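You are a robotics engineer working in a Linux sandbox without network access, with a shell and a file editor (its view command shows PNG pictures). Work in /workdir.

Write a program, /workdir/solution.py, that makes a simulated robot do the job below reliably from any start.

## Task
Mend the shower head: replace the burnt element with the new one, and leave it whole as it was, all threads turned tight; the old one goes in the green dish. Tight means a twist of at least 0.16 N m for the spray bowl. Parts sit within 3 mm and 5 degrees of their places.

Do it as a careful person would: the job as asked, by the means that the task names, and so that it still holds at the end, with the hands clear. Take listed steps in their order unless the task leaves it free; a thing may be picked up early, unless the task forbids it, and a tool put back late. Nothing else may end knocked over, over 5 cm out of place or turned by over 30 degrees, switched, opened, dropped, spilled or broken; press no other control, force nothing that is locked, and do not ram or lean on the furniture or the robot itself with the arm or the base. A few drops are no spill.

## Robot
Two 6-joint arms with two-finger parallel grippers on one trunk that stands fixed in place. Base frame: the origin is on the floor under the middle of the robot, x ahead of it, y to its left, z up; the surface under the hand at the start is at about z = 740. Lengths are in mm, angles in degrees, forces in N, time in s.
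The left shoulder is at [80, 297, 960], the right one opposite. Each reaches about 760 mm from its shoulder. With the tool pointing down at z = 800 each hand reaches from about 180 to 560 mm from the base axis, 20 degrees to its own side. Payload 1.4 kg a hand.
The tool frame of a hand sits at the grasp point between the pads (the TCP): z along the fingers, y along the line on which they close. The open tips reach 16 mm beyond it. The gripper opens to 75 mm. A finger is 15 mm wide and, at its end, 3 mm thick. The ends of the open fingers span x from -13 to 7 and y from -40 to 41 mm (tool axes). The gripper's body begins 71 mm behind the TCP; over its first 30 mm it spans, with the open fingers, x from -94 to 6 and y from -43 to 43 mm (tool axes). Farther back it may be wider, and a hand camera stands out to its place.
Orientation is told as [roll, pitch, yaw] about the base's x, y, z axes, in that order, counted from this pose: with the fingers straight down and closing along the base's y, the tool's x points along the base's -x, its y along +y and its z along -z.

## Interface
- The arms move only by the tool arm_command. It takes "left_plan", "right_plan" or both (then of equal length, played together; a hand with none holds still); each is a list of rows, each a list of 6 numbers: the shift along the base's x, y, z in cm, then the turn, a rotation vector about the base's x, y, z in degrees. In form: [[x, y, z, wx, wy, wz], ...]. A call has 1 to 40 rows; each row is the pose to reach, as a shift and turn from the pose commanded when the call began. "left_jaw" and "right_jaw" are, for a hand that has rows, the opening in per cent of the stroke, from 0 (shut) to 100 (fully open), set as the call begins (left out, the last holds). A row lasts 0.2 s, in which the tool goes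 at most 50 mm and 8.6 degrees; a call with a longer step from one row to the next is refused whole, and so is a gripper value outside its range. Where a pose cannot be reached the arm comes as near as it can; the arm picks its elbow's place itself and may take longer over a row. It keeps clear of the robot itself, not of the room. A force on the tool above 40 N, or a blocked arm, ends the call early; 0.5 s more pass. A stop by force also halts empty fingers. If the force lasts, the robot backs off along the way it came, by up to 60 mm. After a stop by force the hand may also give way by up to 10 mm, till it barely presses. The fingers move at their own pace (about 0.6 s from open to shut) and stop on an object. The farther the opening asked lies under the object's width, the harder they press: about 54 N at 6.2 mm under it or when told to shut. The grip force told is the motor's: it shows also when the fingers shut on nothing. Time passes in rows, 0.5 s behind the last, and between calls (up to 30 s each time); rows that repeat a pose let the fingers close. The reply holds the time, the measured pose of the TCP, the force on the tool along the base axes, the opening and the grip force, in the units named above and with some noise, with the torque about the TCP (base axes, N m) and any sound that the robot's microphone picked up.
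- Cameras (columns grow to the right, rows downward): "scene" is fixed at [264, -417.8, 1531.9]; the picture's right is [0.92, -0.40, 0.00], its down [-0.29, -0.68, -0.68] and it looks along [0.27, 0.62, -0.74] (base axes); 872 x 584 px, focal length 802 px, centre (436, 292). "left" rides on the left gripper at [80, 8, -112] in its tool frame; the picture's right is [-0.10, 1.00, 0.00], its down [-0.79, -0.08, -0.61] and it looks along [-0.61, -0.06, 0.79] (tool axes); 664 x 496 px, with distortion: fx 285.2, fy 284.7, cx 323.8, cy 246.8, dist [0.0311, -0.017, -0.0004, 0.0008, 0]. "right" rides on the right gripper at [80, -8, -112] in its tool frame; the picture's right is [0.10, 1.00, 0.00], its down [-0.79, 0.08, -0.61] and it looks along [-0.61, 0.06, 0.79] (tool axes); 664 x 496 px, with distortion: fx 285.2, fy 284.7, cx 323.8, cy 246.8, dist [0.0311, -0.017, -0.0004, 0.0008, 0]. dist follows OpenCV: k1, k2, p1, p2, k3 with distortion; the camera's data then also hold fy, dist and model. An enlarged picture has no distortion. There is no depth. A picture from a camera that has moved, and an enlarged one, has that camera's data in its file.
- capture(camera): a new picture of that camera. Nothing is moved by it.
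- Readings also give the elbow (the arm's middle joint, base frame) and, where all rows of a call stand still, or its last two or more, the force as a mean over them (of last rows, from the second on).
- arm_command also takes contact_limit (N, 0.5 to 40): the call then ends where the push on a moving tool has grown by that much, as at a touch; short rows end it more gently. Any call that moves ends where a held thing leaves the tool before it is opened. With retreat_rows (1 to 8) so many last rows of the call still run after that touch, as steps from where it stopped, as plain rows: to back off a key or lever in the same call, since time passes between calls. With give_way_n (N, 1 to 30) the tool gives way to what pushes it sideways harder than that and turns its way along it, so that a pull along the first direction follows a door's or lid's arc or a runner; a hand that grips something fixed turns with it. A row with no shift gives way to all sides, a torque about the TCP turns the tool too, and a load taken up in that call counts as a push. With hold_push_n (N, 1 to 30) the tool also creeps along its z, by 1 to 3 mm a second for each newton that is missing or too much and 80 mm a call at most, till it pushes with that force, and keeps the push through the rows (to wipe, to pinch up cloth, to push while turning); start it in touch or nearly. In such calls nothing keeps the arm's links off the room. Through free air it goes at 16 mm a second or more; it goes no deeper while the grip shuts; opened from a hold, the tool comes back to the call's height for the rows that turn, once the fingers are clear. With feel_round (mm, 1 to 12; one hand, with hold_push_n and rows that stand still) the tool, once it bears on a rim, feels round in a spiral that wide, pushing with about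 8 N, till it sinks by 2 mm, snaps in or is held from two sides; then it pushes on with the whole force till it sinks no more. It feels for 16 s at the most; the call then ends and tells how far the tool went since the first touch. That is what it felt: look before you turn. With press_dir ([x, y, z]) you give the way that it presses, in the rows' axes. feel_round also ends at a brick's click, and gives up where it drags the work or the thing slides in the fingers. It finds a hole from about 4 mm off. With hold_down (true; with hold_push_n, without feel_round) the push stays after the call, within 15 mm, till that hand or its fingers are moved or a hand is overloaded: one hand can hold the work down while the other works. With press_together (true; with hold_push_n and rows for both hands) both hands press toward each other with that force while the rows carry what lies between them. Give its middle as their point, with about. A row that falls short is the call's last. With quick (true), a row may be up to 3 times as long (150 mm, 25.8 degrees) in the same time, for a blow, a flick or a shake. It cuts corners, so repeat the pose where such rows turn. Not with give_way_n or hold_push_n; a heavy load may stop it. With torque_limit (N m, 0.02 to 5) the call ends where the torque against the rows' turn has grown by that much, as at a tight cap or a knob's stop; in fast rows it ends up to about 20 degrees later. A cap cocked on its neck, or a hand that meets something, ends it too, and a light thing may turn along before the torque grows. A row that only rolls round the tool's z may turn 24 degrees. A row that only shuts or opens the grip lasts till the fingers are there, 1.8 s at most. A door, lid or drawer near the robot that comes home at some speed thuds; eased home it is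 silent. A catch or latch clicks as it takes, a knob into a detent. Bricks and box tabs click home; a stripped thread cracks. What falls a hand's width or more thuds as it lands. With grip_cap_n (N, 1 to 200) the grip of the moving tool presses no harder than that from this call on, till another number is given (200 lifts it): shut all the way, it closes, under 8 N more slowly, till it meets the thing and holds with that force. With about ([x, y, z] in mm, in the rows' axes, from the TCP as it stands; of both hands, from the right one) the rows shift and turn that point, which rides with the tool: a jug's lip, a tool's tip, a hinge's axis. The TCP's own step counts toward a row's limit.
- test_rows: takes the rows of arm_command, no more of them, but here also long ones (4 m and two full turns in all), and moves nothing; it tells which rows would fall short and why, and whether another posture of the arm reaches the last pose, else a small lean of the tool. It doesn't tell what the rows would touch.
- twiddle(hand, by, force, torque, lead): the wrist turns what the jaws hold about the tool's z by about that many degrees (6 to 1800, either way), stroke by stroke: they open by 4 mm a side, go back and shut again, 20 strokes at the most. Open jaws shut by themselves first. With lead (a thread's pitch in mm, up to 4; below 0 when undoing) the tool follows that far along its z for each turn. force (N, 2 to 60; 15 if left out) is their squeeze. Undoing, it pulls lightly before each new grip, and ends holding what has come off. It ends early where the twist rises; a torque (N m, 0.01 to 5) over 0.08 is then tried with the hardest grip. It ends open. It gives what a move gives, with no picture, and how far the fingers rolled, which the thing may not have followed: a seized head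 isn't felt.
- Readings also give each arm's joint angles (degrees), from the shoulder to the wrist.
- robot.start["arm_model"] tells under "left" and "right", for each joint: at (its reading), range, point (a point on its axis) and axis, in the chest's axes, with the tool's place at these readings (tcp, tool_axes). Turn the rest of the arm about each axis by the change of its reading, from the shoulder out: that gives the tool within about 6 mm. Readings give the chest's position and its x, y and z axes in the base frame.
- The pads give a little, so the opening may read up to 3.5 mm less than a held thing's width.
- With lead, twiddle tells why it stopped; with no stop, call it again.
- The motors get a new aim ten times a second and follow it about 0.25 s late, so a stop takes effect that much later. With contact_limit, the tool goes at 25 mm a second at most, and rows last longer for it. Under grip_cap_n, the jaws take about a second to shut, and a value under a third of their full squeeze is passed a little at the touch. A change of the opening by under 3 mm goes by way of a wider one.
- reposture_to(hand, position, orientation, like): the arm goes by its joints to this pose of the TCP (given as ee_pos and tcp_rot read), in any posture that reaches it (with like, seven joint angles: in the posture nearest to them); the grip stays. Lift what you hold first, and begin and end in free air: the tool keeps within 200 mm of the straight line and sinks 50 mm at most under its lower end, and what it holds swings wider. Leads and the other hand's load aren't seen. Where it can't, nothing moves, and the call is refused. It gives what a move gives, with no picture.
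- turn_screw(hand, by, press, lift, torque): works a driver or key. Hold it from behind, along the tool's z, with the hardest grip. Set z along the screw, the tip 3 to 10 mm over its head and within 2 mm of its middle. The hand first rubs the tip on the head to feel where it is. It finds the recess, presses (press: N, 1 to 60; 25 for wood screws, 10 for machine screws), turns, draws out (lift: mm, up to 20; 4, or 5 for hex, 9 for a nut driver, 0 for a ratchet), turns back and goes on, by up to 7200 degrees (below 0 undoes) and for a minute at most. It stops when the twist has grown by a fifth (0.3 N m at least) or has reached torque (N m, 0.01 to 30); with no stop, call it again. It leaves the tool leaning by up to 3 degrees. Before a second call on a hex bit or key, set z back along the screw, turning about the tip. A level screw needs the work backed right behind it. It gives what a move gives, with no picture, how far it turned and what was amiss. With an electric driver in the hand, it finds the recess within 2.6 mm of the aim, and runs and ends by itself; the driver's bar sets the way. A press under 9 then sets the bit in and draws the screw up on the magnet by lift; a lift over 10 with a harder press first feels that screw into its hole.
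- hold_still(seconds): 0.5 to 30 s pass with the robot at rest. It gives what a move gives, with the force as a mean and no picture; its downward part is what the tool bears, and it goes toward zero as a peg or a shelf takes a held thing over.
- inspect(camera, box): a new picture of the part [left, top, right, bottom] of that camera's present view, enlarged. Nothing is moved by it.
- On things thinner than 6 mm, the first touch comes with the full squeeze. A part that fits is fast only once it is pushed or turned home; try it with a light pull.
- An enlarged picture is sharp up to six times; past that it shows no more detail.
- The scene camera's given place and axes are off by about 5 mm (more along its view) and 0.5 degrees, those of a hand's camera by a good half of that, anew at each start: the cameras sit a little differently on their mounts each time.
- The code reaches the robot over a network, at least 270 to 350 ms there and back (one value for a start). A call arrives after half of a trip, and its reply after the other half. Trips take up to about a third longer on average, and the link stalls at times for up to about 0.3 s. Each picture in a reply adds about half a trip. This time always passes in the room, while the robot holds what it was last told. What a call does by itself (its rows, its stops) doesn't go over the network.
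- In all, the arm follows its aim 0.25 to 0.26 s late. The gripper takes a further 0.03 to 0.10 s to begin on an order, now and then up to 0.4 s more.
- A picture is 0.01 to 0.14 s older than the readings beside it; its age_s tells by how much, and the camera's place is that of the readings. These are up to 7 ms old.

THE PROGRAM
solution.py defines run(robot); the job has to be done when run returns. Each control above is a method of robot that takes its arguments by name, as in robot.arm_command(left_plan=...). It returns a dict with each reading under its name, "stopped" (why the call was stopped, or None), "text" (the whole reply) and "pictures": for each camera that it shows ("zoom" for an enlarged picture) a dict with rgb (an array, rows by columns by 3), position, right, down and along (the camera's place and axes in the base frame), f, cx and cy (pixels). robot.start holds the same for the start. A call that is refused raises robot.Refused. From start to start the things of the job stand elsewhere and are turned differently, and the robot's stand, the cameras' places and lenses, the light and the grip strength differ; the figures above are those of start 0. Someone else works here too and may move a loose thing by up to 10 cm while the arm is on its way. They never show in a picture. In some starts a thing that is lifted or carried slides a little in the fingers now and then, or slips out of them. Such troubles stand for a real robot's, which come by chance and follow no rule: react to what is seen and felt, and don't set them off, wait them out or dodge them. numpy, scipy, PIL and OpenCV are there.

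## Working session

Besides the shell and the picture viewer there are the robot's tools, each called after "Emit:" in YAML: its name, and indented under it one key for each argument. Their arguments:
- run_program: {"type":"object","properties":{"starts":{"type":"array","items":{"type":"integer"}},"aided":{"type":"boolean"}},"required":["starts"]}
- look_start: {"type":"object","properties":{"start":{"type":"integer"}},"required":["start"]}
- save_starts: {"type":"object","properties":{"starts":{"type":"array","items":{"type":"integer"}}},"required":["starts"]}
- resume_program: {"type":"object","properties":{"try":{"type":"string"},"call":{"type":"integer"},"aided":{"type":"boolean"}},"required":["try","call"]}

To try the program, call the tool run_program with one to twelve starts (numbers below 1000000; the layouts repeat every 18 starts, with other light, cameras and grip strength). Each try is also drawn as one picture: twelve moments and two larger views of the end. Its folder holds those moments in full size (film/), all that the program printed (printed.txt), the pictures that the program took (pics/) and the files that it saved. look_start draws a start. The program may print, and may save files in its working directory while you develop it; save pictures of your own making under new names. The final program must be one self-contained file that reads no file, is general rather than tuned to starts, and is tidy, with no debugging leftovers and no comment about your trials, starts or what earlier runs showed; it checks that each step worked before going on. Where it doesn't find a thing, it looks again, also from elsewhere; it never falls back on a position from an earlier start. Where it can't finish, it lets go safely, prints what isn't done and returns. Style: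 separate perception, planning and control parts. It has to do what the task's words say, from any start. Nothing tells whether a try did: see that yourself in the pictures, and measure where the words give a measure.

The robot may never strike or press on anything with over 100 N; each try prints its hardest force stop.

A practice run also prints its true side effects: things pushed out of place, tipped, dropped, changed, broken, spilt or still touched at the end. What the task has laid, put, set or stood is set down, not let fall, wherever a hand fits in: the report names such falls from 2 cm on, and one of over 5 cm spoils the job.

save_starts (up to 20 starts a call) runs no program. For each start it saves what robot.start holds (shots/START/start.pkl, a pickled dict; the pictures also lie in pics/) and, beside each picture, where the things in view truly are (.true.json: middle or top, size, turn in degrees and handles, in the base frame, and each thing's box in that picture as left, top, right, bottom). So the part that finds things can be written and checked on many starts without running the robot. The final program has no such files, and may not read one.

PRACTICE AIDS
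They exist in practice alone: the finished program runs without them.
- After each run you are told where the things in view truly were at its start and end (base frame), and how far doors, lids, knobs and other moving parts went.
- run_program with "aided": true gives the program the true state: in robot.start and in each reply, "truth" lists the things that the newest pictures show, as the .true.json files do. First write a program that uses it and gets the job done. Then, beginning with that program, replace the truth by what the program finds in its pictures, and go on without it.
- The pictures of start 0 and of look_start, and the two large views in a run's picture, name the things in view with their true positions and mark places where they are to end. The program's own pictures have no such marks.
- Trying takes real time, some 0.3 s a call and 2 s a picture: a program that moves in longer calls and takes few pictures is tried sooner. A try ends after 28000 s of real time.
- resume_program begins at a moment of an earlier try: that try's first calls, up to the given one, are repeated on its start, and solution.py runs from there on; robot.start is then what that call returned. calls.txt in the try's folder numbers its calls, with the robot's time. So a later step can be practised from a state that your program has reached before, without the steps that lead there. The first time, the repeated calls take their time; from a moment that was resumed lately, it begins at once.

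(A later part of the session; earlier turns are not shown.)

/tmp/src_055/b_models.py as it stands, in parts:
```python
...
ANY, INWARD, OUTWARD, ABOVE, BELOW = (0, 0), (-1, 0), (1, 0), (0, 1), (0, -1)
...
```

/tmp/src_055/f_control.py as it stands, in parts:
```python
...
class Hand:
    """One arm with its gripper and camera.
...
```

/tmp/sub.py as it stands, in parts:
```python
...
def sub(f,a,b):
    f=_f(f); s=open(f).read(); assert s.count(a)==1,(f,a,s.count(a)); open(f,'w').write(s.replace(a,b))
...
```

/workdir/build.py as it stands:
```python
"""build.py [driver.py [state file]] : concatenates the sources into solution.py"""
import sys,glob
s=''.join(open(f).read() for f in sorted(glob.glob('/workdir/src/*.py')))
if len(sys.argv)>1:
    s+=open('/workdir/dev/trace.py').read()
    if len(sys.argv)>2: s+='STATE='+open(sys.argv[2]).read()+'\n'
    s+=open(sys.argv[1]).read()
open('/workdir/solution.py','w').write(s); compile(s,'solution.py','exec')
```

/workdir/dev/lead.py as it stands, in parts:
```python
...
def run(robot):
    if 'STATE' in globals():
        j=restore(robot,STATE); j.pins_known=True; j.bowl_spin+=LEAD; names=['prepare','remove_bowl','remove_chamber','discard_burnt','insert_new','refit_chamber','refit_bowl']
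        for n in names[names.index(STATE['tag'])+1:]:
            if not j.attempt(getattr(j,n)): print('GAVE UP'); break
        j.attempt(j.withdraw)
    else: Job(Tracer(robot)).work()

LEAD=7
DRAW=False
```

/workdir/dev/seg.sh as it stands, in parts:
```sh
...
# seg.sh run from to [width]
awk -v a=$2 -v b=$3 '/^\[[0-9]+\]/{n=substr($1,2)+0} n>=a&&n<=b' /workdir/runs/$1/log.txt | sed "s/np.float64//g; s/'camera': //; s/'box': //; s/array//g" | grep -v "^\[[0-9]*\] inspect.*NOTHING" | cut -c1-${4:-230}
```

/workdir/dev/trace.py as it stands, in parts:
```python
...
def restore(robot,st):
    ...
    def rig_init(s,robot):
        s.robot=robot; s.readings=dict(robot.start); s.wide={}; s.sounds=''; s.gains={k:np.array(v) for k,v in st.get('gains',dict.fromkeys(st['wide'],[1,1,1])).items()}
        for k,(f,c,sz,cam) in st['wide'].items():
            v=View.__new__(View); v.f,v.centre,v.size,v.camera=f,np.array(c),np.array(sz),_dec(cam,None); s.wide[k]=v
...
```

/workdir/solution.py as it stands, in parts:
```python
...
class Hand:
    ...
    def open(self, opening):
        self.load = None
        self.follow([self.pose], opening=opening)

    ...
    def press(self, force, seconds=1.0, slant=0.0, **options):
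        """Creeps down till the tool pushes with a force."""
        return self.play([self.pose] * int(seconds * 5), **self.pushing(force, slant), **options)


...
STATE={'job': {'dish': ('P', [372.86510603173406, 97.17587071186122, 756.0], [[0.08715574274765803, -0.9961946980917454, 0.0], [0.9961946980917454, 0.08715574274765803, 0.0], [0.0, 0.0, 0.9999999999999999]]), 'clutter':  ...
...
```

View /workdir/pics/m.png

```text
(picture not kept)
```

```bash
cd /workdir; md5sum solution.py; cp solution.py /tmp/final_055.py; python - <<'E'
s=open('/workdir/dev/trace.py').read()
s=s.replace("for k,v in st['gains'].items()}","for k,v in st.get('gains',dict.fromkeys(st['wide'],[1,1,1])).items()}")
open('/workdir/dev/trace.py','w').write(s)
s=open('/workdir/dev/full.py').read()
s=s.replace("j=restore(robot,STATE);","j=restore(robot,STATE); j.pins_known=True; j.bowl_spin+=LEAD;")
open('/workdir/dev/lead.py','w').write(s+"\nLEAD=7\nDRAW=False\n")
E
grep -n "checkpoint" runs/052_start16/log.txt; python build.py dev/lead.py runs/052_start16/state_refit_chamber.txt
```

```text
2cda9f0d245de41055d574e59f724384  solution.py
21:=== checkpoint prepare at call 10
186:=== checkpoint remove_bowl at call 96
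223:=== checkpoint remove_chamber at call 115
276:=== checkpoint discard_burnt at call 144
359:=== checkpoint insert_new at call 183
434:=== checkpoint refit_chamber at call 217
691:=== checkpoint refit_bowl at call 329
```

Emit:
resume_program:
  try: "052_start16"
  call: 217
  aided: true

```text
start 16: the program ran to its end; ended at 725 s after 116 calls; force stops 0; side effects: none; picture: runs/056_start16/film.png
truly, at the start (base frame, mm): new element middle [498.0, 121.0, 776.0], turned 136.0 degrees; spray bowl middle [475.0, 240.0, 824.0], turned -90.0 degrees; scrap dish top [372.0, 105.0, 756.0], turned -10.0 degrees; green dish middle [372.0, 105.0, 763.0], turned -10.0 degrees; shower housing middle [507.0, 240.0, 774.0], turned -90.0 degrees; shower work board middle [535.0, 240.0, 761.0], turned -90.0 degrees
truly, at the end (base frame, mm): new element middle [475.0, 241.0, 808.0], turned 88.0 degrees; spray bowl middle [475.0, 241.0, 824.0], turned -99.0 degrees; burnt element middle [372.0, 103.0, 772.0], turned -113.0 degrees; scrap dish top [372.0, 105.0, 756.0], turned -10.0 degrees; shower housing middle [506.0, 241.0, 774.0], turned -91.0 degrees
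```

```bash
cd /workdir; awk '/##### refit_bowl/{f=1} f' runs/056_start16/log.txt | sed "s/np.float64//g; s/array//g" | grep -E -A3 "hold_push" | cut -c1-260 | head -20; python - <<'E'
s=open('/workdir/dev/lead.py').read().replace('LEAD=7','LEAD=0')
s+='''
_press=Hand.press
def _p(self,force,seconds=1.0,*a,**k):
    return _press(self,FORCE,seconds,*a,**k)
Hand.press=_p
FORCE=6
'''
open('/workdir/dev/lead2.py','w').write(s)
E
python build.py dev/lead2.py runs/052_start16/state_refit_chamber.txt
```

```text
[247] t=514.2 arm_ left 18 [0. 0. 0. 0. 0. 0.] {'hold_push_n': 3.0, 'press_dir': [0.0, 0.0, -1.0]} -> p=[472.5, 239.9, 877.2] r=[3.6, -39.6, -5.7] F=[-1.5, 0.3, -1.5] Tz=-0.03 w=32.7 g=40.2 
[248] inspect {'camera': 'left', 'box': [115, 18, 522, 321]}
      fit BOWL p=[476.2 240.3 801.1] d=[-0.5  0.1 -0.2] tilt=[ 0.7 -0.2 57.3] yaw=-145.9 share=0.65 n=233
      dots p=[476.3 240.3 801.3] tilt=[ 0.5 -0.2] yaw=-145.8 share=1.00 n=92
--
[250] t=519.5 arm_ left 14 [  1.7   3.    0.    0.   -0.  -64.6] {'hold_push_n': 3.0, 'press_dir': [0.0, 0.0, -1.0]} -> p=[478.6, 244.4, 872.4] r=[3.7, -39.8, -69.2] F=[-4.1, -0.5, 1.4] Tz=0.07 w=32.7 g=40.8 
[251] inspect {'camera': 'right', 'box': [242, 113, 400, 231]}
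      fit BOWL p=[480.7 241.8 804.3] d=[-0.3  1.6  0.6] tilt=[ 0.9  0.1 57.3] yaw=-0.0 share=0.69 n=281
      dots p=[480.6 241.2 804.9] tilt=[0.8 0. ] yaw=-28.4 share=0.98 n=90
```

Emit:
resume_program:
  try: "052_start16"
  call: 217
  aided: true

```text
start 16: the program ran to its end; ended at 722 s after 115 calls; force stops 0; side effects: none; picture: runs/057_start16/film.png
truly, at the start (base frame, mm): new element middle [498.0, 121.0, 776.0], turned 136.0 degrees; spray bowl middle [475.0, 240.0, 824.0], turned -90.0 degrees; scrap dish top [372.0, 105.0, 756.0], turned -10.0 degrees; green dish middle [372.0, 105.0, 763.0], turned -10.0 degrees; shower housing middle [507.0, 240.0, 774.0], turned -90.0 degrees; shower work board middle [535.0, 240.0, 761.0], turned -90.0 degrees
truly, at the end (base frame, mm): heating chamber middle [475.0, 242.0, 810.0], turned -87.0 degrees; spray bowl middle [475.0, 241.0, 824.0], turned -91.0 degrees; burnt element middle [372.0, 103.0, 772.0], turned -113.0 degrees; scrap dish top [372.0, 105.0, 756.0], turned -10.0 degrees; shower housing middle [506.0, 241.0, 774.0], turned -91.0 degrees
```

```bash
cd /workdir; cp /tmp/final_055.py solution.py; r=$(ls -d runs/* | tail -1); echo $r; awk '/##### refit_bowl/{f=1} f' $r/log.txt | sed "s/np.float64//g; s/array//g" | grep -E "hold_push|see_in_h|TRUE" | cut -c1-260 | sed -n 8,20p
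```

```text
runs/057_start16
      TRUE [('spray bowl', [476.0, 241.0, 847.0], 89.0, 0), ('shower housing', [507.0, 240.0, 774.0], -91.0, 0)]
    see_in_housing ('spray bowl', ([ 0.2,  0.2, 59.5]), ([ 0.2, -0.2]), 30.1, None)
      TRUE [('spray bowl', [476.0, 241.0, 838.0], 89.0, 0), ('shower housing', [507.0, 240.0, 774.0], -91.0, 0)]
    see_in_housing ('spray bowl', ([ 0. , -0. , 50.6]), ([-0. , -0.2]), 30.3, None)
[245] t=512.0 arm_ left 18 [0. 0. 0. 0. 0. 0.] {'hold_push_n': 6.0, 'press_dir': [0.0, 0.0, -1.0]} -> p=[473.1, 238.2, 875.8] r=[4.0, -40.1, -8.0] F=[-3.0, 1.5, 3.8] Tz=-0.02 w=32.7 g=40.8 
      TRUE [('spray bowl', [476.0, 241.0, 832.0], 90.0, 0), ('shower housing', [508.0, 240.0, 775.0], -91.0, 0)]
    see_in_housing ('spray bowl', ([-0. ,  0. , 43.5]), ([ 0.2, -0.1]), 30.7, None)
[248] t=517.5 arm_ left 14 [  1.9   3.    0.   -0.   -0.  -62.6] {'hold_push_n': 3.0, 'press_dir': [0.0, 0.0, -1.0]} -> p=[479.6, 244.4, 872.7] r=[4.1, -39.6, -69.8] F=[0.2, -0.1, 5.0] Tz=0.08 w=32.7 g=40.5 
      TRUE [('spray bowl', [477.0, 240.0, 831.0], 28.0, 0)]
      TRUE [('spray bowl', [475.0, 242.0, 830.0], -92.0, 0)]
      TRUE [('spray bowl', [475.0, 242.0, 829.0], 148.0, 0)]
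      TRUE [('spray bowl', [475.0, 242.0, 828.0], 28.0, 0)]
      TRUE [('spray bowl', [475.0, 242.0, 827.0], -93.0, 0), ('shower housing', [506.0, 241.0, 775.0], -91.0, 0)]
```

```bash
cd /workdir; ls; md5sum solution.py /tmp/final_055.py; wc -l src/*.py solution.py; grep -n "press(" src/*.py; grep -n "BELOW" src/*.py; cat /tmp/sub.py
```

```text
build.py
dev
kin.py
mont.py
pics
runs
shots
solution.py
src
start0
2cda9f0d245de41055d574e59f724384  solution.py
2cda9f0d245de41055d574e59f724384  /tmp/final_055.py
   114 src/a_geometry.py
    88 src/b_models.py
    60 src/b_parts.py
   230 src/c_view.py
   238 src/d_find.py
   176 src/e_plan.py
   225 src/f_control.py
   392 src/g_bench.py
   558 src/h_job.py
  2081 solution.py
  4162 total
src/f_control.py:223:    def press(self, force, seconds=1.0, slant=0.0, **options):
src/g_bench.py:372:        hand.press(2, 3.6)
src/h_job.py:213:        hand.press(10, 3.0, hold_down=True)
src/h_job.py:294:        hand.press(2, 3.6)
src/h_job.py:379:        hand.press(4, 1.8, slant=0.2)
src/h_job.py:385:        hand.press(7, 2.0, slant=0.2)
src/h_job.py:439:        hand.press(3, 2.0)
src/h_job.py:460:        hand.press(3, 3.6)
src/b_models.py:7:ANY, INWARD, OUTWARD, ABOVE, BELOW = (0, 0), (-1, 0), (1, 0), (0, 1), (0, -1)
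def _f(f): return f if '/' in f else '/workdir/src/'+{'a':'a_geometry','b':'b_models','p':'b_parts','c':'c_view','d':'d_find','e':'e_plan','f':'f_control','g':'g_bench','h':'h_job'}[f]+'.py'
def sub(f,a,b):
    f=_f(f); s=open(f).read(); assert s.count(a)==1,(f,a,s.count(a)); open(f,'w').write(s.replace(a,b))
def between(f,a,b,new):
    f=_f(f); s=open(f).read(); i=s.index(a); k=s.index(b,i); open(f,'w').write(s[:i]+new+s[k:])
```

```bash
cd /workdir; cat src/h_job.py
```

```text
# ======================================================================================
# The job
# ======================================================================================

STROKE = 120.0                                       # what the hand turns the bowl by at a time
FULL_THREAD = 360 * THREAD_LENGTH / THREAD_PITCH
SNUG = 0.5                                           # N m as read, the joints' friction included
PULL = 28.0                                          # what draws an element clear of the socket
TRIES = 8


class Job(Bench):
    """The steps of the repair. Each can be begun again from wherever it went wrong."""

    def __init__(self, robot):
        super().__init__(robot)
        self.watched = None              # the housing as the right camera sees it
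        self.undone = 0.0                # how far the bowl is turned from tight
        self.bowl_spin = self.chamber_spin = None
        self.latched = True              # whether the socket's catch holds an element
        self.pins_known = False          # whether the new element's spin has been seen

    def prepare(self):
        self.find_shower_head()
        self.camera_on_dish()
        self.hunt(self.new)
        for hand in self.hands:
            self.rest(hand)
            hand.calibrate()

    # ---- the right camera's view of the thread

    def watch(self):
        """Brings the right camera to where it sees the side of the housing, and finds it there."""
        hand, place = self.right, self.housing.place
        yaw = bearing(hand.side, place.p) + 20
        hand.travel(Pose(place.p + turn(Z * yaw) @ [-220, 0, 246], attitude(yaw, 36)), self.obstacles(), opening=0)
        top, height = (BOWL, self.thread_height()) if self.at_housing(self.bowl) else (CHAMBER, FLOOR)
        for reach in (100, 10):
            fit = locate(hand.look(place.at(Z * 45), 75 + reach), HOUSING_SIDE.topped(top, height), place, reach)
            place, = hand.level(fit.pose)
        if fit.share < 0.35:
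            raise Trouble("the right camera can't make out the housing")
        self.watched = place

    def thread_height(self):
        return BOWL_SEAT + THREAD_PITCH * min(self.undone, FULL_THREAD) / 360

    def see_joint(self, height, reach=8.0):
        """The bowl's pose in the housing, where it is expected at a height, by the right camera."""
        view = self.right.look(self.watched.at(Z * (height + 60) / 2), (height + 60) / 2 + 25 + reach)
        bowl = sharpened(view, locate(view, BOWL, Pose(self.watched.p + Z * height), reach))
        if bowl.share < 0.3:
            raise Trouble("the right camera can't make out the spray bowl")
        housing = locate(view, HOUSING_SIDE, self.watched, reach, [(BOWL, bowl.pose)], sway=(1.5, 0.3, 0.01))
        return housing.pose.inverse() @ bowl.pose

    def bowl_height(self, expected, reach=8.0):
        """How high the bowl sits on the housing. Both share an axis, which settles their distance."""
        seen = self.see_joint(expected, reach).p
        sight = self.watched.local((self.right.pose @ self.right.eye).p)
        return seen[2] - sight[2] * (seen[:2] @ sight[:2]) / (sight[:2] @ sight[:2])

    # ---- turning the bowl

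    def stroke_yaws(self):
        """The yaws, from first to last in the undoing sense, over which the hand turns the bowl."""
        yaws = yaws_around("left", self.housing.place.p)
        knob = self.housing.place.at(Z * (BOWL_SEAT + self.bowl.hold + 10))
        margins = np.array([joint_margin("left", grasp_pose(knob, yaw, self.bowl.lean)) for yaw in yaws])
        count = int(STROKE / 5) + 1
        first = int(np.argmax([margins[k:k + count].min() for k in range(len(yaws) - count + 1)]))
        return np.linspace(yaws[first], yaws[first] + STROKE, 5)

    def swing_to(self, yaw):
        """Lets go of the knob and swings the hand round it, lifted clear."""
        hand, lift = self.left, 10
        if hand.load:
            self.bowl.place, lift = hand.held.turned(swing(hand.held.axis, Z), hand.pose.at(PAD)), 26
            hand.open(self.bowl.opening)
        lifted = hand.pose.shifted(Z * lift)
        arc = [lifted.turned(turn(Z * a), lifted.at(PAD)) for a in np.linspace(0, yaw - hand.yaw, 20)]
        hand.hop(self.bowl.tool(Grasp(yaw), 18), [lifted], arc, pace=(8.0, BRISK[1]))
        self.sight(hand, self.bowl, 10)

    def rehearse(self, yaws):
        """Swings the open hand round the knob; returns the commands that keep it truly centred."""
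        hand, way = self.left, []
        self.home_in(hand, self.bowl, Grasp(yaws[0]), 14, 3.0)
        aim = hand.pose
        for k, yaw in enumerate(yaws):
            if k:
                arc = [aim.turned(turn(Z * a), aim.at(PAD)) for a in np.linspace(0, yaw - yaws[k - 1], 7)]
                hand.follow(arc, origin=aim)
                aim = arc[-1]
                self.sight(hand, self.bowl, 10)
            wanted = self.bowl.tool(Grasp(yaw), 14)
            way.append(Pose(aim.p + wanted.p - hand.pose.p, wanted.R @ hand.pose.R.T @ aim.R))
        return way

    def grip_knob(self, yaw):
        self.swing_to(yaw)
        self.home_in(self.left, self.bowl, Grasp(yaw), within=2.0)
        self.take(self.left, self.bowl)

    def strokes(self, sense):
        """Turns the bowl stroke by stroke (sense 1 undoes); tells after each whether it met resistance."""
        hand, yaws = self.left, self.stroke_yaws()[::sense]
        if hand.load or abs(hand.yaw - yaws[0]) > 10:
            self.swing_to(yaws[0])
        way = self.rehearse(yaws)
        for _ in range(int(2 * FULL_THREAD / STROKE)):
            self.grip_knob(yaws[0])
            before, limit = hand.yaw, 0.25 if sense < 0 else 0.45 if self.undone > STROKE / 2 else 2.0
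            stop = hand.turn_along(way, sense * THREAD_PITCH * STROKE / 360, torque_limit=limit)
            self.undone += hand.yaw - before
            yield stop is not None

    def comes_off(self):
        """Lifts the held bowl a little; if the housing comes along, sets it down again."""
        self.left.shift(Z * 20)
        if self.bowl_height(BOWL_SEAT + THREAD_LENGTH + 10, 14) > BOWL_SEAT + THREAD_LENGTH + 4:
            self.undone = FULL_THREAD
            return True
        self.left.shift(-Z * 20)
        return False

    def unscrew(self):
        hand, bowl = self.left, self.bowl
        self.watch()
        if self.undone >= FULL_THREAD:
            self.fetch(hand, bowl)
            if self.comes_off():
                return
        else:
            self.reach_for(hand, bowl, Grasp(self.stroke_yaws()[0]))
        if self.bowl_spin is None:
            self.bowl_spin = bowl.place.yaw + FULL_THREAD
            self.adopt(Pose(bowl.place.p - Z * BOWL_SEAT, self.housing.place.R))
        for resisted in self.strokes(1):
            if self.undone > FULL_THREAD - resisted * STROKE and self.comes_off():
                return
        raise Trouble("the spray bowl doesn't come off")

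    # ---- taking apart

    def park(self, part, lift):
        """Stands a part aside, lifted clear of what is in the housing, unless it already stands aside."""
        hand = self.left
        if (hand.load is part or self.find(part).place.tilt > 8
                or self.from_housing(part.middle) < part.shape.radius + 130):
            self.fetch(hand, part)
            if self.from_housing(hand.held.p) < 45:
                hand.shift(Z * lift)
            self.put_aside(hand, hand)

    def on_thread(self):
        """Whether the bowl stands straight on the housing, with no hand on it."""
        return self.left.load is None and self.at_housing(self.find(self.bowl)) and self.bowl.place.tilt < 8

    def remove_bowl(self):
        if self.on_thread():
            self.unscrew()
        self.park(self.bowl, 42)
        self.rest(self.right)

    def remove_chamber(self):
        if self.chamber_spin is None:
            self.chamber_spin = self.chamber.place.yaw
        self.park(self.chamber, 66)

    def see_in_housing(self, hand, part, reach=5.0):
        """Looks at a part and at the housing under it; returns the part's pose in the housing."""
        if hand.load is part:
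            if not self.check_grip(hand):
                raise Trouble(f"the {part.name} can't be made out in the fingers")
            part.place = hand.held
        else:
            self.sight(hand, part)
        if part is self.bowl:
            seen = self.see_joint(self.housing.place.local(part.place.p)[2], reach + 5)
            axes = self.housing.place.R
            part.place, = hand.level(part.place, true_axis=axes @ seen.axis)
            self.housing.place = Pose(part.place.p - axes @ seen.p, axes)
            return seen
        view = hand.look(self.housing.place.at(Z * SOCKET_TOP), 50 + reach)
        others = [(part.shape, part.place)]
        if part is self.chamber:
            others.append((ELEMENT, self.housing.place.shifted(Z * ELEMENT_SEAT)))
        fit = locate(view, HOUSING, self.housing.place, reach, others)
        if fit.share < 0.4:
            raise Trouble("the housing can't be made out")
        self.housing.place, part.place = hand.level(fit.pose, part.place)
        return self.housing.place.inverse() @ part.place

    def brace_yaw(self, hand):
        return bearing(hand.side, self.housing.place.p) + (12 if hand is self.right else -12)

    def brace(self, hand):
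        """Holds the housing down with the shut fingers laid on its rim."""
        yaw, housing = self.brace_yaw(hand), copy.copy(self.housing)
        axes = attitude(yaw, 50, 90 if hand is self.right else -90)

        def over_rim(lift):
            tip = housing.place.at(Z * (RIM + lift)) - 38 * turn(Z * yaw) @ X
            return Pose(tip - axes @ Z * FINGERTIP, axes)
        hand.travel(over_rim(60), self.obstacles(), opening=0)
        for lift, reach in ((22, 55), (6, 8)):
            self.sight(hand, housing, reach)
            hand.hop(over_rim(lift), pace=STEADY)
        hand.press(10, 3.0, hold_down=True)

    def catch_holds(self):
        """Whether the socket holds an element: its catch snaps as it takes and pops as it lets go."""
        for sound in re.findall("snap|pop", self.rig.listen()):
            self.latched = sound == "snap"
        return self.latched

    def housing_follows(self, hand):
        """Looks whether the housing has come up with the lifted element; if so, sets it down again."""
        self.housing.place = Pose(hand.held.p - Z * (ELEMENT_SEAT + PULL / 2), self.housing.place.R)
        seen = self.see_in_housing(hand, hand.load, PULL).p
        self.latched = seen[2] < SOCKET_TOP + 2 and np.hypot(*seen[:2]) < 8
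        if self.latched:
            hand.shift(-Z * PULL)
            self.housing.place = Pose(hand.held.p - Z * ELEMENT_SEAT, self.housing.place.R)
        return self.latched

    def pulling_hands(self):
        """The hand that pulls the burnt element, the one that braces, and what keeps them apart."""
        plans = []
        for hand, helper, sense in ((self.left, self.right, -1), (self.right, self.left, 1)):
            def apart(tool, hand=hand, helper=helper, sense=sense):
                return sense * (tool_yaw(hand.side, tool) - self.brace_yaw(helper)) - 74
            grasp, merit = self.best_grasp(hand, self.burnt, apart)
            grip = self.burnt.tool(grasp).inverse() @ self.burnt.place
            plans.append((min(merit, self.into_dish(hand, grip)[0] - 2), hand, helper, apart))
        return max(plans, key=lambda plan: plan[0])[1:]

    def pull_burnt(self):
        hand, helper, apart = self.pulling_hands()
        self.rest(hand)
        self.brace(helper)
        self.fetch(hand, self.burnt, apart)
        hand.shift(Z * PULL)
        if self.catch_holds() and self.housing_follows(hand):
            raise Trouble("the burnt element doesn't come out")
        hand.shift(Z * 10)
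        helper.back_off()
        self.rest(helper)

    def into_dish(self, hand, grip):
        """The merit and the tool pose of the best way to set the burnt element into the dish.

        It can't stand on its pins, so it goes in slanting, with room to lie down across the
        middle; where the dish juts out over the board's edge, it goes on the board's side.
        """
        at = self.housing.place.local(self.dish.p)[:2]
        inward = np.clip(np.clip(at, BOARD_SPAN[0] + 30, BOARD_SPAN[1] - 30) - at, -12, 12)
        middle = self.dish.p + self.housing.place.R @ [*inward, 0]
        body, obstacles, plans = Body(self.burnt.opening), self.obstacles(self.burnt, self.dish), []
        for yaw, lean, roll in itertools.product((-20, 0, 20), range(12, 55, 6), (-40, -20, 0, 20, 40)):
            tool = Pose(R=attitude(bearing(hand.side, middle) + yaw, lean, roll))
            place = tool @ grip
            foot = middle - 0.8 * min(place.tilt, 28) * unit(flat(place.axis))
            tool = tool.shifted(foot - place.p + Z * (place.p[2] - load_pegs(ELEMENT, place)[:, 2].min()))
            merit = ease(hand.side, [tool.shifted(Z * lift) for lift in (0, 45)], body, obstacles)
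            neat = (min(place.tilt, 30) / 8 - max(np.linalg.norm(foot - self.dish.p) - 26, 0)
                    - (abs(yaw) + abs(roll)) / 40)
            plans.append((merit > 0, merit + neat, merit, tool))
        return max(plans, key=lambda plan: plan[:2])[2:]

    def get_over_dish(self, hand):
        """Finds the dish with the hand's own camera."""
        for _ in range(4):
            aimed = self.dish
            self.hover(hand, aimed.p, 250)
            if not self.see_dish(hand):
                self.see_dish(self.scene)
            elif np.linalg.norm(self.dish.p - aimed.p) < 45:
                return
        raise Trouble("the green dish isn't to be seen")

    def lay_in_dish(self, hand):
        self.get_over_dish(hand)
        self.check_grip(hand)
        merit, tool = self.into_dish(hand, hand.grip)
        if merit < 0:
            self.put_aside(hand, self.left if hand is self.right else self.right)
            raise Trouble("the dish is out of this hand's reach")
        hand.travel(tool.shifted(Z * 24), self.obstacles())
        hand.press(2, 3.6)
        self.burnt.place = hand.held
        self.let_go(hand, self.burnt, 50)

    def burnt_in_dish(self):
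        """Looks into the dish; if the burnt element isn't there, looks where else it is."""
        if dish_filled(self.camera_on_dish().look(self.dish.p, 90), self.dish):
            self.burnt.place, self.burnt.missing = Pose(self.dish.p), False
            return True
        self.hunt(self.burnt)
        return np.abs(self.dish.local(self.burnt.middle)[:2]).max() < 45

    def discard_burnt(self):
        burnt = self.burnt
        if self.catch_holds():
            self.pull_burnt()
        elif burnt in self.unheld():
            if self.burnt_in_dish():
                return
            grip = grasp_pose(Z * burnt.hold, 0, burnt.lean).inverse()
            hand = self.left if self.into_dish(self.left, grip)[0] > 3 else self.right
            self.come_to(hand, burnt, any_way=True)
            self.take(hand, burnt)
        self.lay_in_dish(self.left if self.left.load else self.right)
        if not self.burnt_in_dish():
            raise Trouble("the burnt element isn't in the dish")

    # ---- putting together

    def carry_over(self, hand, top, yaw):
        """Carries the held part, upright, to over the housing, whose contents end at `top`."""
        place = hand.standing_on(self.housing.place.at(Z * (top + HEADROOM)), yaw)
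        hand.travel(hand.holding(place), self.obstacles())

    def line_up(self, hand, height, within, spin=None, reach=5.0):
        """Brings the held part over the housing's middle by sight, upright and with a given spin."""
        for attempt in range(8):
            seen = self.see_in_housing(hand, hand.load, 5.0 if attempt else reach)
            twist = 0.0 if spin is None else wrap(spin - seen.yaw)
            slack = 1 + 0.15 * attempt
            foot = self.housing.place.at(Z * height)
            if abs(twist) > 1.2 * slack or seen.tilt > 2.0 * slack:
                hand.hop(hand.holding(hand.standing_on(foot, hand.yaw + twist)))
            elif np.hypot(*seen.p[:2]) > within * slack or abs(seen.p[2] - height) > 2.5 * slack:
                hand.hop(hand.pose.shifted(foot - hand.held.p))
            else:
                return
            if hand.reading("wrist_force")[2] > 8.5:
                hand.shift(Z * 30)
                raise Trouble(f"the {hand.load.name} catches on something")

    def plugging(self, hand, grip):
        """The merit and the spin of the easier way to plug in the element, held with a grip."""
        obstacles, body = self.obstacles(self.new), Body(self.new.opening)
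        return max((ease(hand.side, [self.housing.place @ Pose(Z * h, turn(Z * spin)) @ grip.inverse()
                                     for h in (ELEMENT_SEAT, 65)], body, obstacles), spin) for spin in (0, 180))

    def see_pins(self, hand):
        """Notes how the new element's pins are turned; tells whether they could be seen."""
        new = self.new
        pins = fit_pins(hand.look(new.place.at(Z * PIN_LENGTH), 25), hand.held if hand.load else new.place)
        if pins.share > 0.4:
            new.place, hand.grip, self.pins_known = pins.pose, hand.pose.inverse() @ pins.pose, True
        return pins.share > 0.4

    def take_new(self, hand):
        """Takes the new element so that the wrist can turn its pins to the socket's holes."""
        new = self.new
        self.come_to(hand, new)
        self.see_pins(hand)

        def pluggable(tool):
            return self.plugging(hand, tool.inverse() @ new.place)[0]
        if self.pins_known and pluggable(hand.pose) < 7:
            grasp, merit = self.best_grasp(hand, new, pluggable)
            if merit > pluggable(hand.pose) + 1:
                hand.shift(Z * 22)
                self.home_in(hand, new, grasp, 22, 3.0)
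                self.home_in(hand, new, grasp)
        self.take(hand, new)

    def clicks_in(self, hand, twist):
        """Lowers the new element's pins onto the holes, and presses it home if they go in."""
        self.line_up(hand, SOCKET_TOP + 3, 0.7, self.plugging(hand, hand.grip)[1] + twist)
        hand.shift(hand.downward(0.1) * (self.housing.place.local(hand.held.p)[2] - SOCKET_TOP + 3.5))
        hand.press(4, 1.8, slant=0.2)
        if self.catch_holds():
            return True
        if self.see_in_housing(hand, self.new).p[2] > SOCKET_TOP - 3.2:
            hand.shift(Z * 10)
            return False
        hand.press(7, 2.0, slant=0.2)
        if self.catch_holds():
            return True
        hand.shift(Z * PULL)
        return self.housing_follows(hand)

    def take_afresh(self, hand):
        self.put_aside(hand, hand)
        raise Trouble("the new element sits badly in the fingers")

    def insert_new(self):
        hand, new = self.left, self.new
        if self.catch_holds():
            return
        if hand.load is None:
            self.take_new(hand)
        elif not self.check_grip(hand) or angle_between(hand.grip.axis, -Z) > LOW_LEAN + 9:
            self.take_afresh(hand)
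        self.stand_up(hand)
        ahead = bearing(hand.side, self.housing.place.p)
        yaw = hand.yaw + self.housing.place.yaw + self.plugging(hand, hand.grip)[1] - hand.held.yaw
        self.carry_over(hand, RIM, ahead + np.clip(wrap(yaw - ahead), -70, 70))
        self.line_up(hand, 60, 4.0, reach=30)
        if not self.see_pins(hand) or self.plugging(hand, hand.grip)[0] < -8:
            self.take_afresh(hand)
        self.housing.place = fit_holes(hand.look(self.housing.place.at(Z * SOCKET_TOP), 28), self.housing.place)
        if not any(self.clicks_in(hand, twist) for twist in (-0.5, -3.5, 2.5, -6.5, 5.5)):
            raise Trouble("the new element doesn't click in")
        new.place, new.missing = hand.held, False
        self.let_go(hand, new)
        if not (self.seated(hand, new, ELEMENT_SEAT) and self.catch_holds()):
            raise Trouble("the new element doesn't sit right")

    def seated(self, hand, part, height):
        seen = self.see_in_housing(hand, part, 8)
        return np.linalg.norm(seen.p - Z * height) < 3 and seen.tilt < 4

    def check_catch(self):
        if not self.catch_holds():
            self.new.missing = True
            raise Trouble("the new element has come out of its socket")

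    def refit_chamber(self):
        hand, chamber = self.left, self.chamber
        if hand.load is chamber or not self.catch_holds():
            self.park(chamber, 66)
            self.insert_new()
        self.fetch(hand, chamber)
        ahead = bearing(hand.side, self.housing.place.p)
        yaw = hand.yaw + wrap(self.chamber_spin - hand.held.yaw)
        self.carry_over(hand, ELEMENT_SEAT + ELEMENT.height, yaw if abs(yaw - ahead) < 60 else ahead)
        self.check_catch()
        self.line_up(hand, 92, 3.0, reach=25)
        self.line_up(hand, SOCKET_TOP + 4, 0.9)
        hand.press(3, 2.0)
        self.check_catch()
        if self.see_in_housing(hand, chamber).p[2] > FLOOR + 2.5:
            hand.shift(Z * 60)
            raise Trouble("the chamber doesn't go down over the socket")
        self.let_go(hand, chamber)
        if not self.seated(hand, chamber, FLOOR):
            raise Trouble("the chamber doesn't sit right")

    def seat_bowl(self):
        """Sets the bowl on the thread, turned as it was when it came off, and starts it with a light push."""
        hand, bowl = self.left, self.bowl
        end, _, middle, *_ = self.stroke_yaws()
        self.watch()
        wanted = middle - wrap(self.bowl_spin - bowl.place.yaw)
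        self.fetch(hand, bowl, lambda tool: 12 - min(abs(wrap(tool_yaw(hand.side, tool) - wanted)), 30) / 8)
        yaw = middle + wrap(hand.yaw + self.bowl_spin - hand.held.yaw - middle, NOZZLE_PERIOD)
        self.carry_over(hand, FLOOR + CHAMBER.height, yaw)
        self.line_up(hand, 98, 8.0, reach=20)
        hand.hop(hand.holding(hand.standing_on(self.housing.place.at(Z * 58), yaw)))
        self.line_up(hand, 51, 1.0)
        hand.press(3, 3.6)
        if self.see_in_housing(hand, bowl).p[2] > self.thread_height() + 2.5:
            hand.shift(Z * 20)
            raise Trouble("the spray bowl doesn't go down onto the thread")
        before, axis = hand.yaw, hand.held.p
        hand.follow([hand.pose.turned(turn(Z * a), axis) for a in np.linspace(0, end - before, 15)], **hand.pushing(3))
        self.undone += hand.yaw - before
        if np.linalg.norm(self.see_joint(self.thread_height()).p - Z * self.thread_height()) > 2 and self.comes_off():
            raise Trouble("the thread hasn't taken")

    def snug(self):
        """Twists the bowl on in small steps till it is well tight."""
        hand, yaws = self.left, self.stroke_yaws()
        if hand.yaw < yaws[1]:
            self.grip_knob(yaws[2])
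        for _ in range(9):
            before = hand.yaw
            hand.follow([hand.pose.turned(turn(-Z * 2.5), hand.pose.at(PAD))], pace=GENTLE)
            self.undone += hand.yaw - before
            if hand.reading("torque")[2] > SNUG:
                return True
        return False

    def refit_bowl(self):
        hand, bowl = self.left, self.bowl
        if self.on_thread() and self.undone < FULL_THREAD - STROKE:
            self.watch()
            self.reach_for(hand, bowl, Grasp(self.stroke_yaws()[-1]))
        else:
            if hand.load or self.at_housing(bowl) or bowl.place.tilt > 8:
                self.undone = FULL_THREAD
                self.remove_bowl()
            self.seat_bowl()
        for resisted in self.strokes(-1):
            if resisted or self.undone < FULL_THREAD / 2:
                height = self.bowl_height(self.thread_height())
                if height > max(self.thread_height() + 3, BOWL_SEAT + THREAD_LENGTH - 1.5):
                    self.undone = FULL_THREAD
                    raise Trouble("the thread hasn't taken")
                if resisted and height < BOWL_SEAT + 1.5 and self.snug():
                    break
        else:
            raise Trouble("the spray bowl doesn't get tight")
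        bowl.place = hand.held
        self.let_go(hand, bowl, 45)

    # ---- running the steps

    def free_hands(self):
        """After a mishap: lets go of what the housing holds fast and takes the empty hands away."""
        for hand in self.hands:
            part = hand.load
            if part is None:
                if hand.pose.p[2] < BOARD_TOP + 140:
                    hand.back_off()
            elif self.from_housing(hand.held.p) < 45 and self.housing.place.local(hand.held.p)[2] < RIM + 3:
                if part is self.bowl or (part.shape is ELEMENT and self.catch_holds()):
                    part.place = hand.held
                    self.let_go(hand, part)
        for hand in self.hands[::-1]:
            self.rest(hand)

    def attempt(self, step):
        """Tries a step till it works; a picture that yields no sensible fit counts as a mishap too."""
        for number in range(TRIES):
            try:
                if number:
                    self.free_hands()
                step()
                return True
            except (Trouble, ValueError, IndexError, cv2.error) as trouble:
                print(f"Trouble: {trouble}")
        return False

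    def withdraw(self):
        """Puts down whatever is still held and takes both hands away."""
        for hand in self.hands:
            if hand.load:
                self.put_aside(hand, hand)
            self.rest(hand)

    def work(self):
        steps = [(self.prepare, "finding the parts"),
                 (self.remove_bowl, "taking off the spray bowl"),
                 (self.remove_chamber, "taking out the chamber"),
                 (self.discard_burnt, "putting the burnt element in the dish"),
                 (self.insert_new, "plugging in the new element"),
                 (self.refit_chamber, "putting back the chamber"),
                 (self.refit_bowl, "screwing the spray bowl on tight")]
        left_over = [words for _, words in itertools.dropwhile(lambda step: self.attempt(step[0]), steps)]
        if left_over:
            self.attempt(self.free_hands)
        if not self.attempt(self.withdraw):
            left_over.append("taking the hands away")
        print(f"Not done: {', '.join(left_over)}." if left_over else "The shower head is mended.")


def run(robot):
    Job(robot).work()
```

```bash
cd /workdir; python - <<'E'
exec(open('/tmp/sub.py').read())
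sub('h','hand.press(3, 3.6)','hand.press(6, 3.6)')
sub('b','ANY, INWARD, OUTWARD, ABOVE, BELOW = (0, 0), (-1, 0), (1, 0), (0, 1), (0, -1)','ANY, INWARD, OUTWARD, ABOVE = (0, 0), (-1, 0), (1, 0), (0, 1)')
E
sed -n 1,20p src/b_models.py; python build.py; python -m pyflakes solution.py 2>&1 | head; diff solution.py /tmp/final_055.py; cp solution.py /tmp/final_058.py; md5sum solution.py
```

```text
# ======================================================================================
# Models: the shapes of the parts and of the hand
# ======================================================================================

ANY, INWARD, OUTWARD, ABOVE = (0, 0), (-1, 0), (1, 0), (0, 1)


def ring(r, h, lighter=ANY):
    """A circular edge; `lighter` is the side on which it looks lighter."""
    return r, h, lighter


def wall(r0, h0, r1, h1, lighter=ANY):
    """A round wall, of which the two sides of the outline show."""
    return r0, h0, r1, h1, lighter


class Shape:
python3.13: No module named pyflakes
121c121
< ANY, INWARD, OUTWARD, ABOVE = (0, 0), (-1, 0), (1, 0), (0, 1)
---
> ANY, INWARD, OUTWARD, ABOVE, BELOW = (0, 0), (-1, 0), (1, 0), (0, 1), (0, -1)
1983c1983
<         hand.press(6, 3.6)
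---
>         hand.press(3, 3.6)
6c6e484fa26eeb8f89dff2e07080153d  solution.py
```

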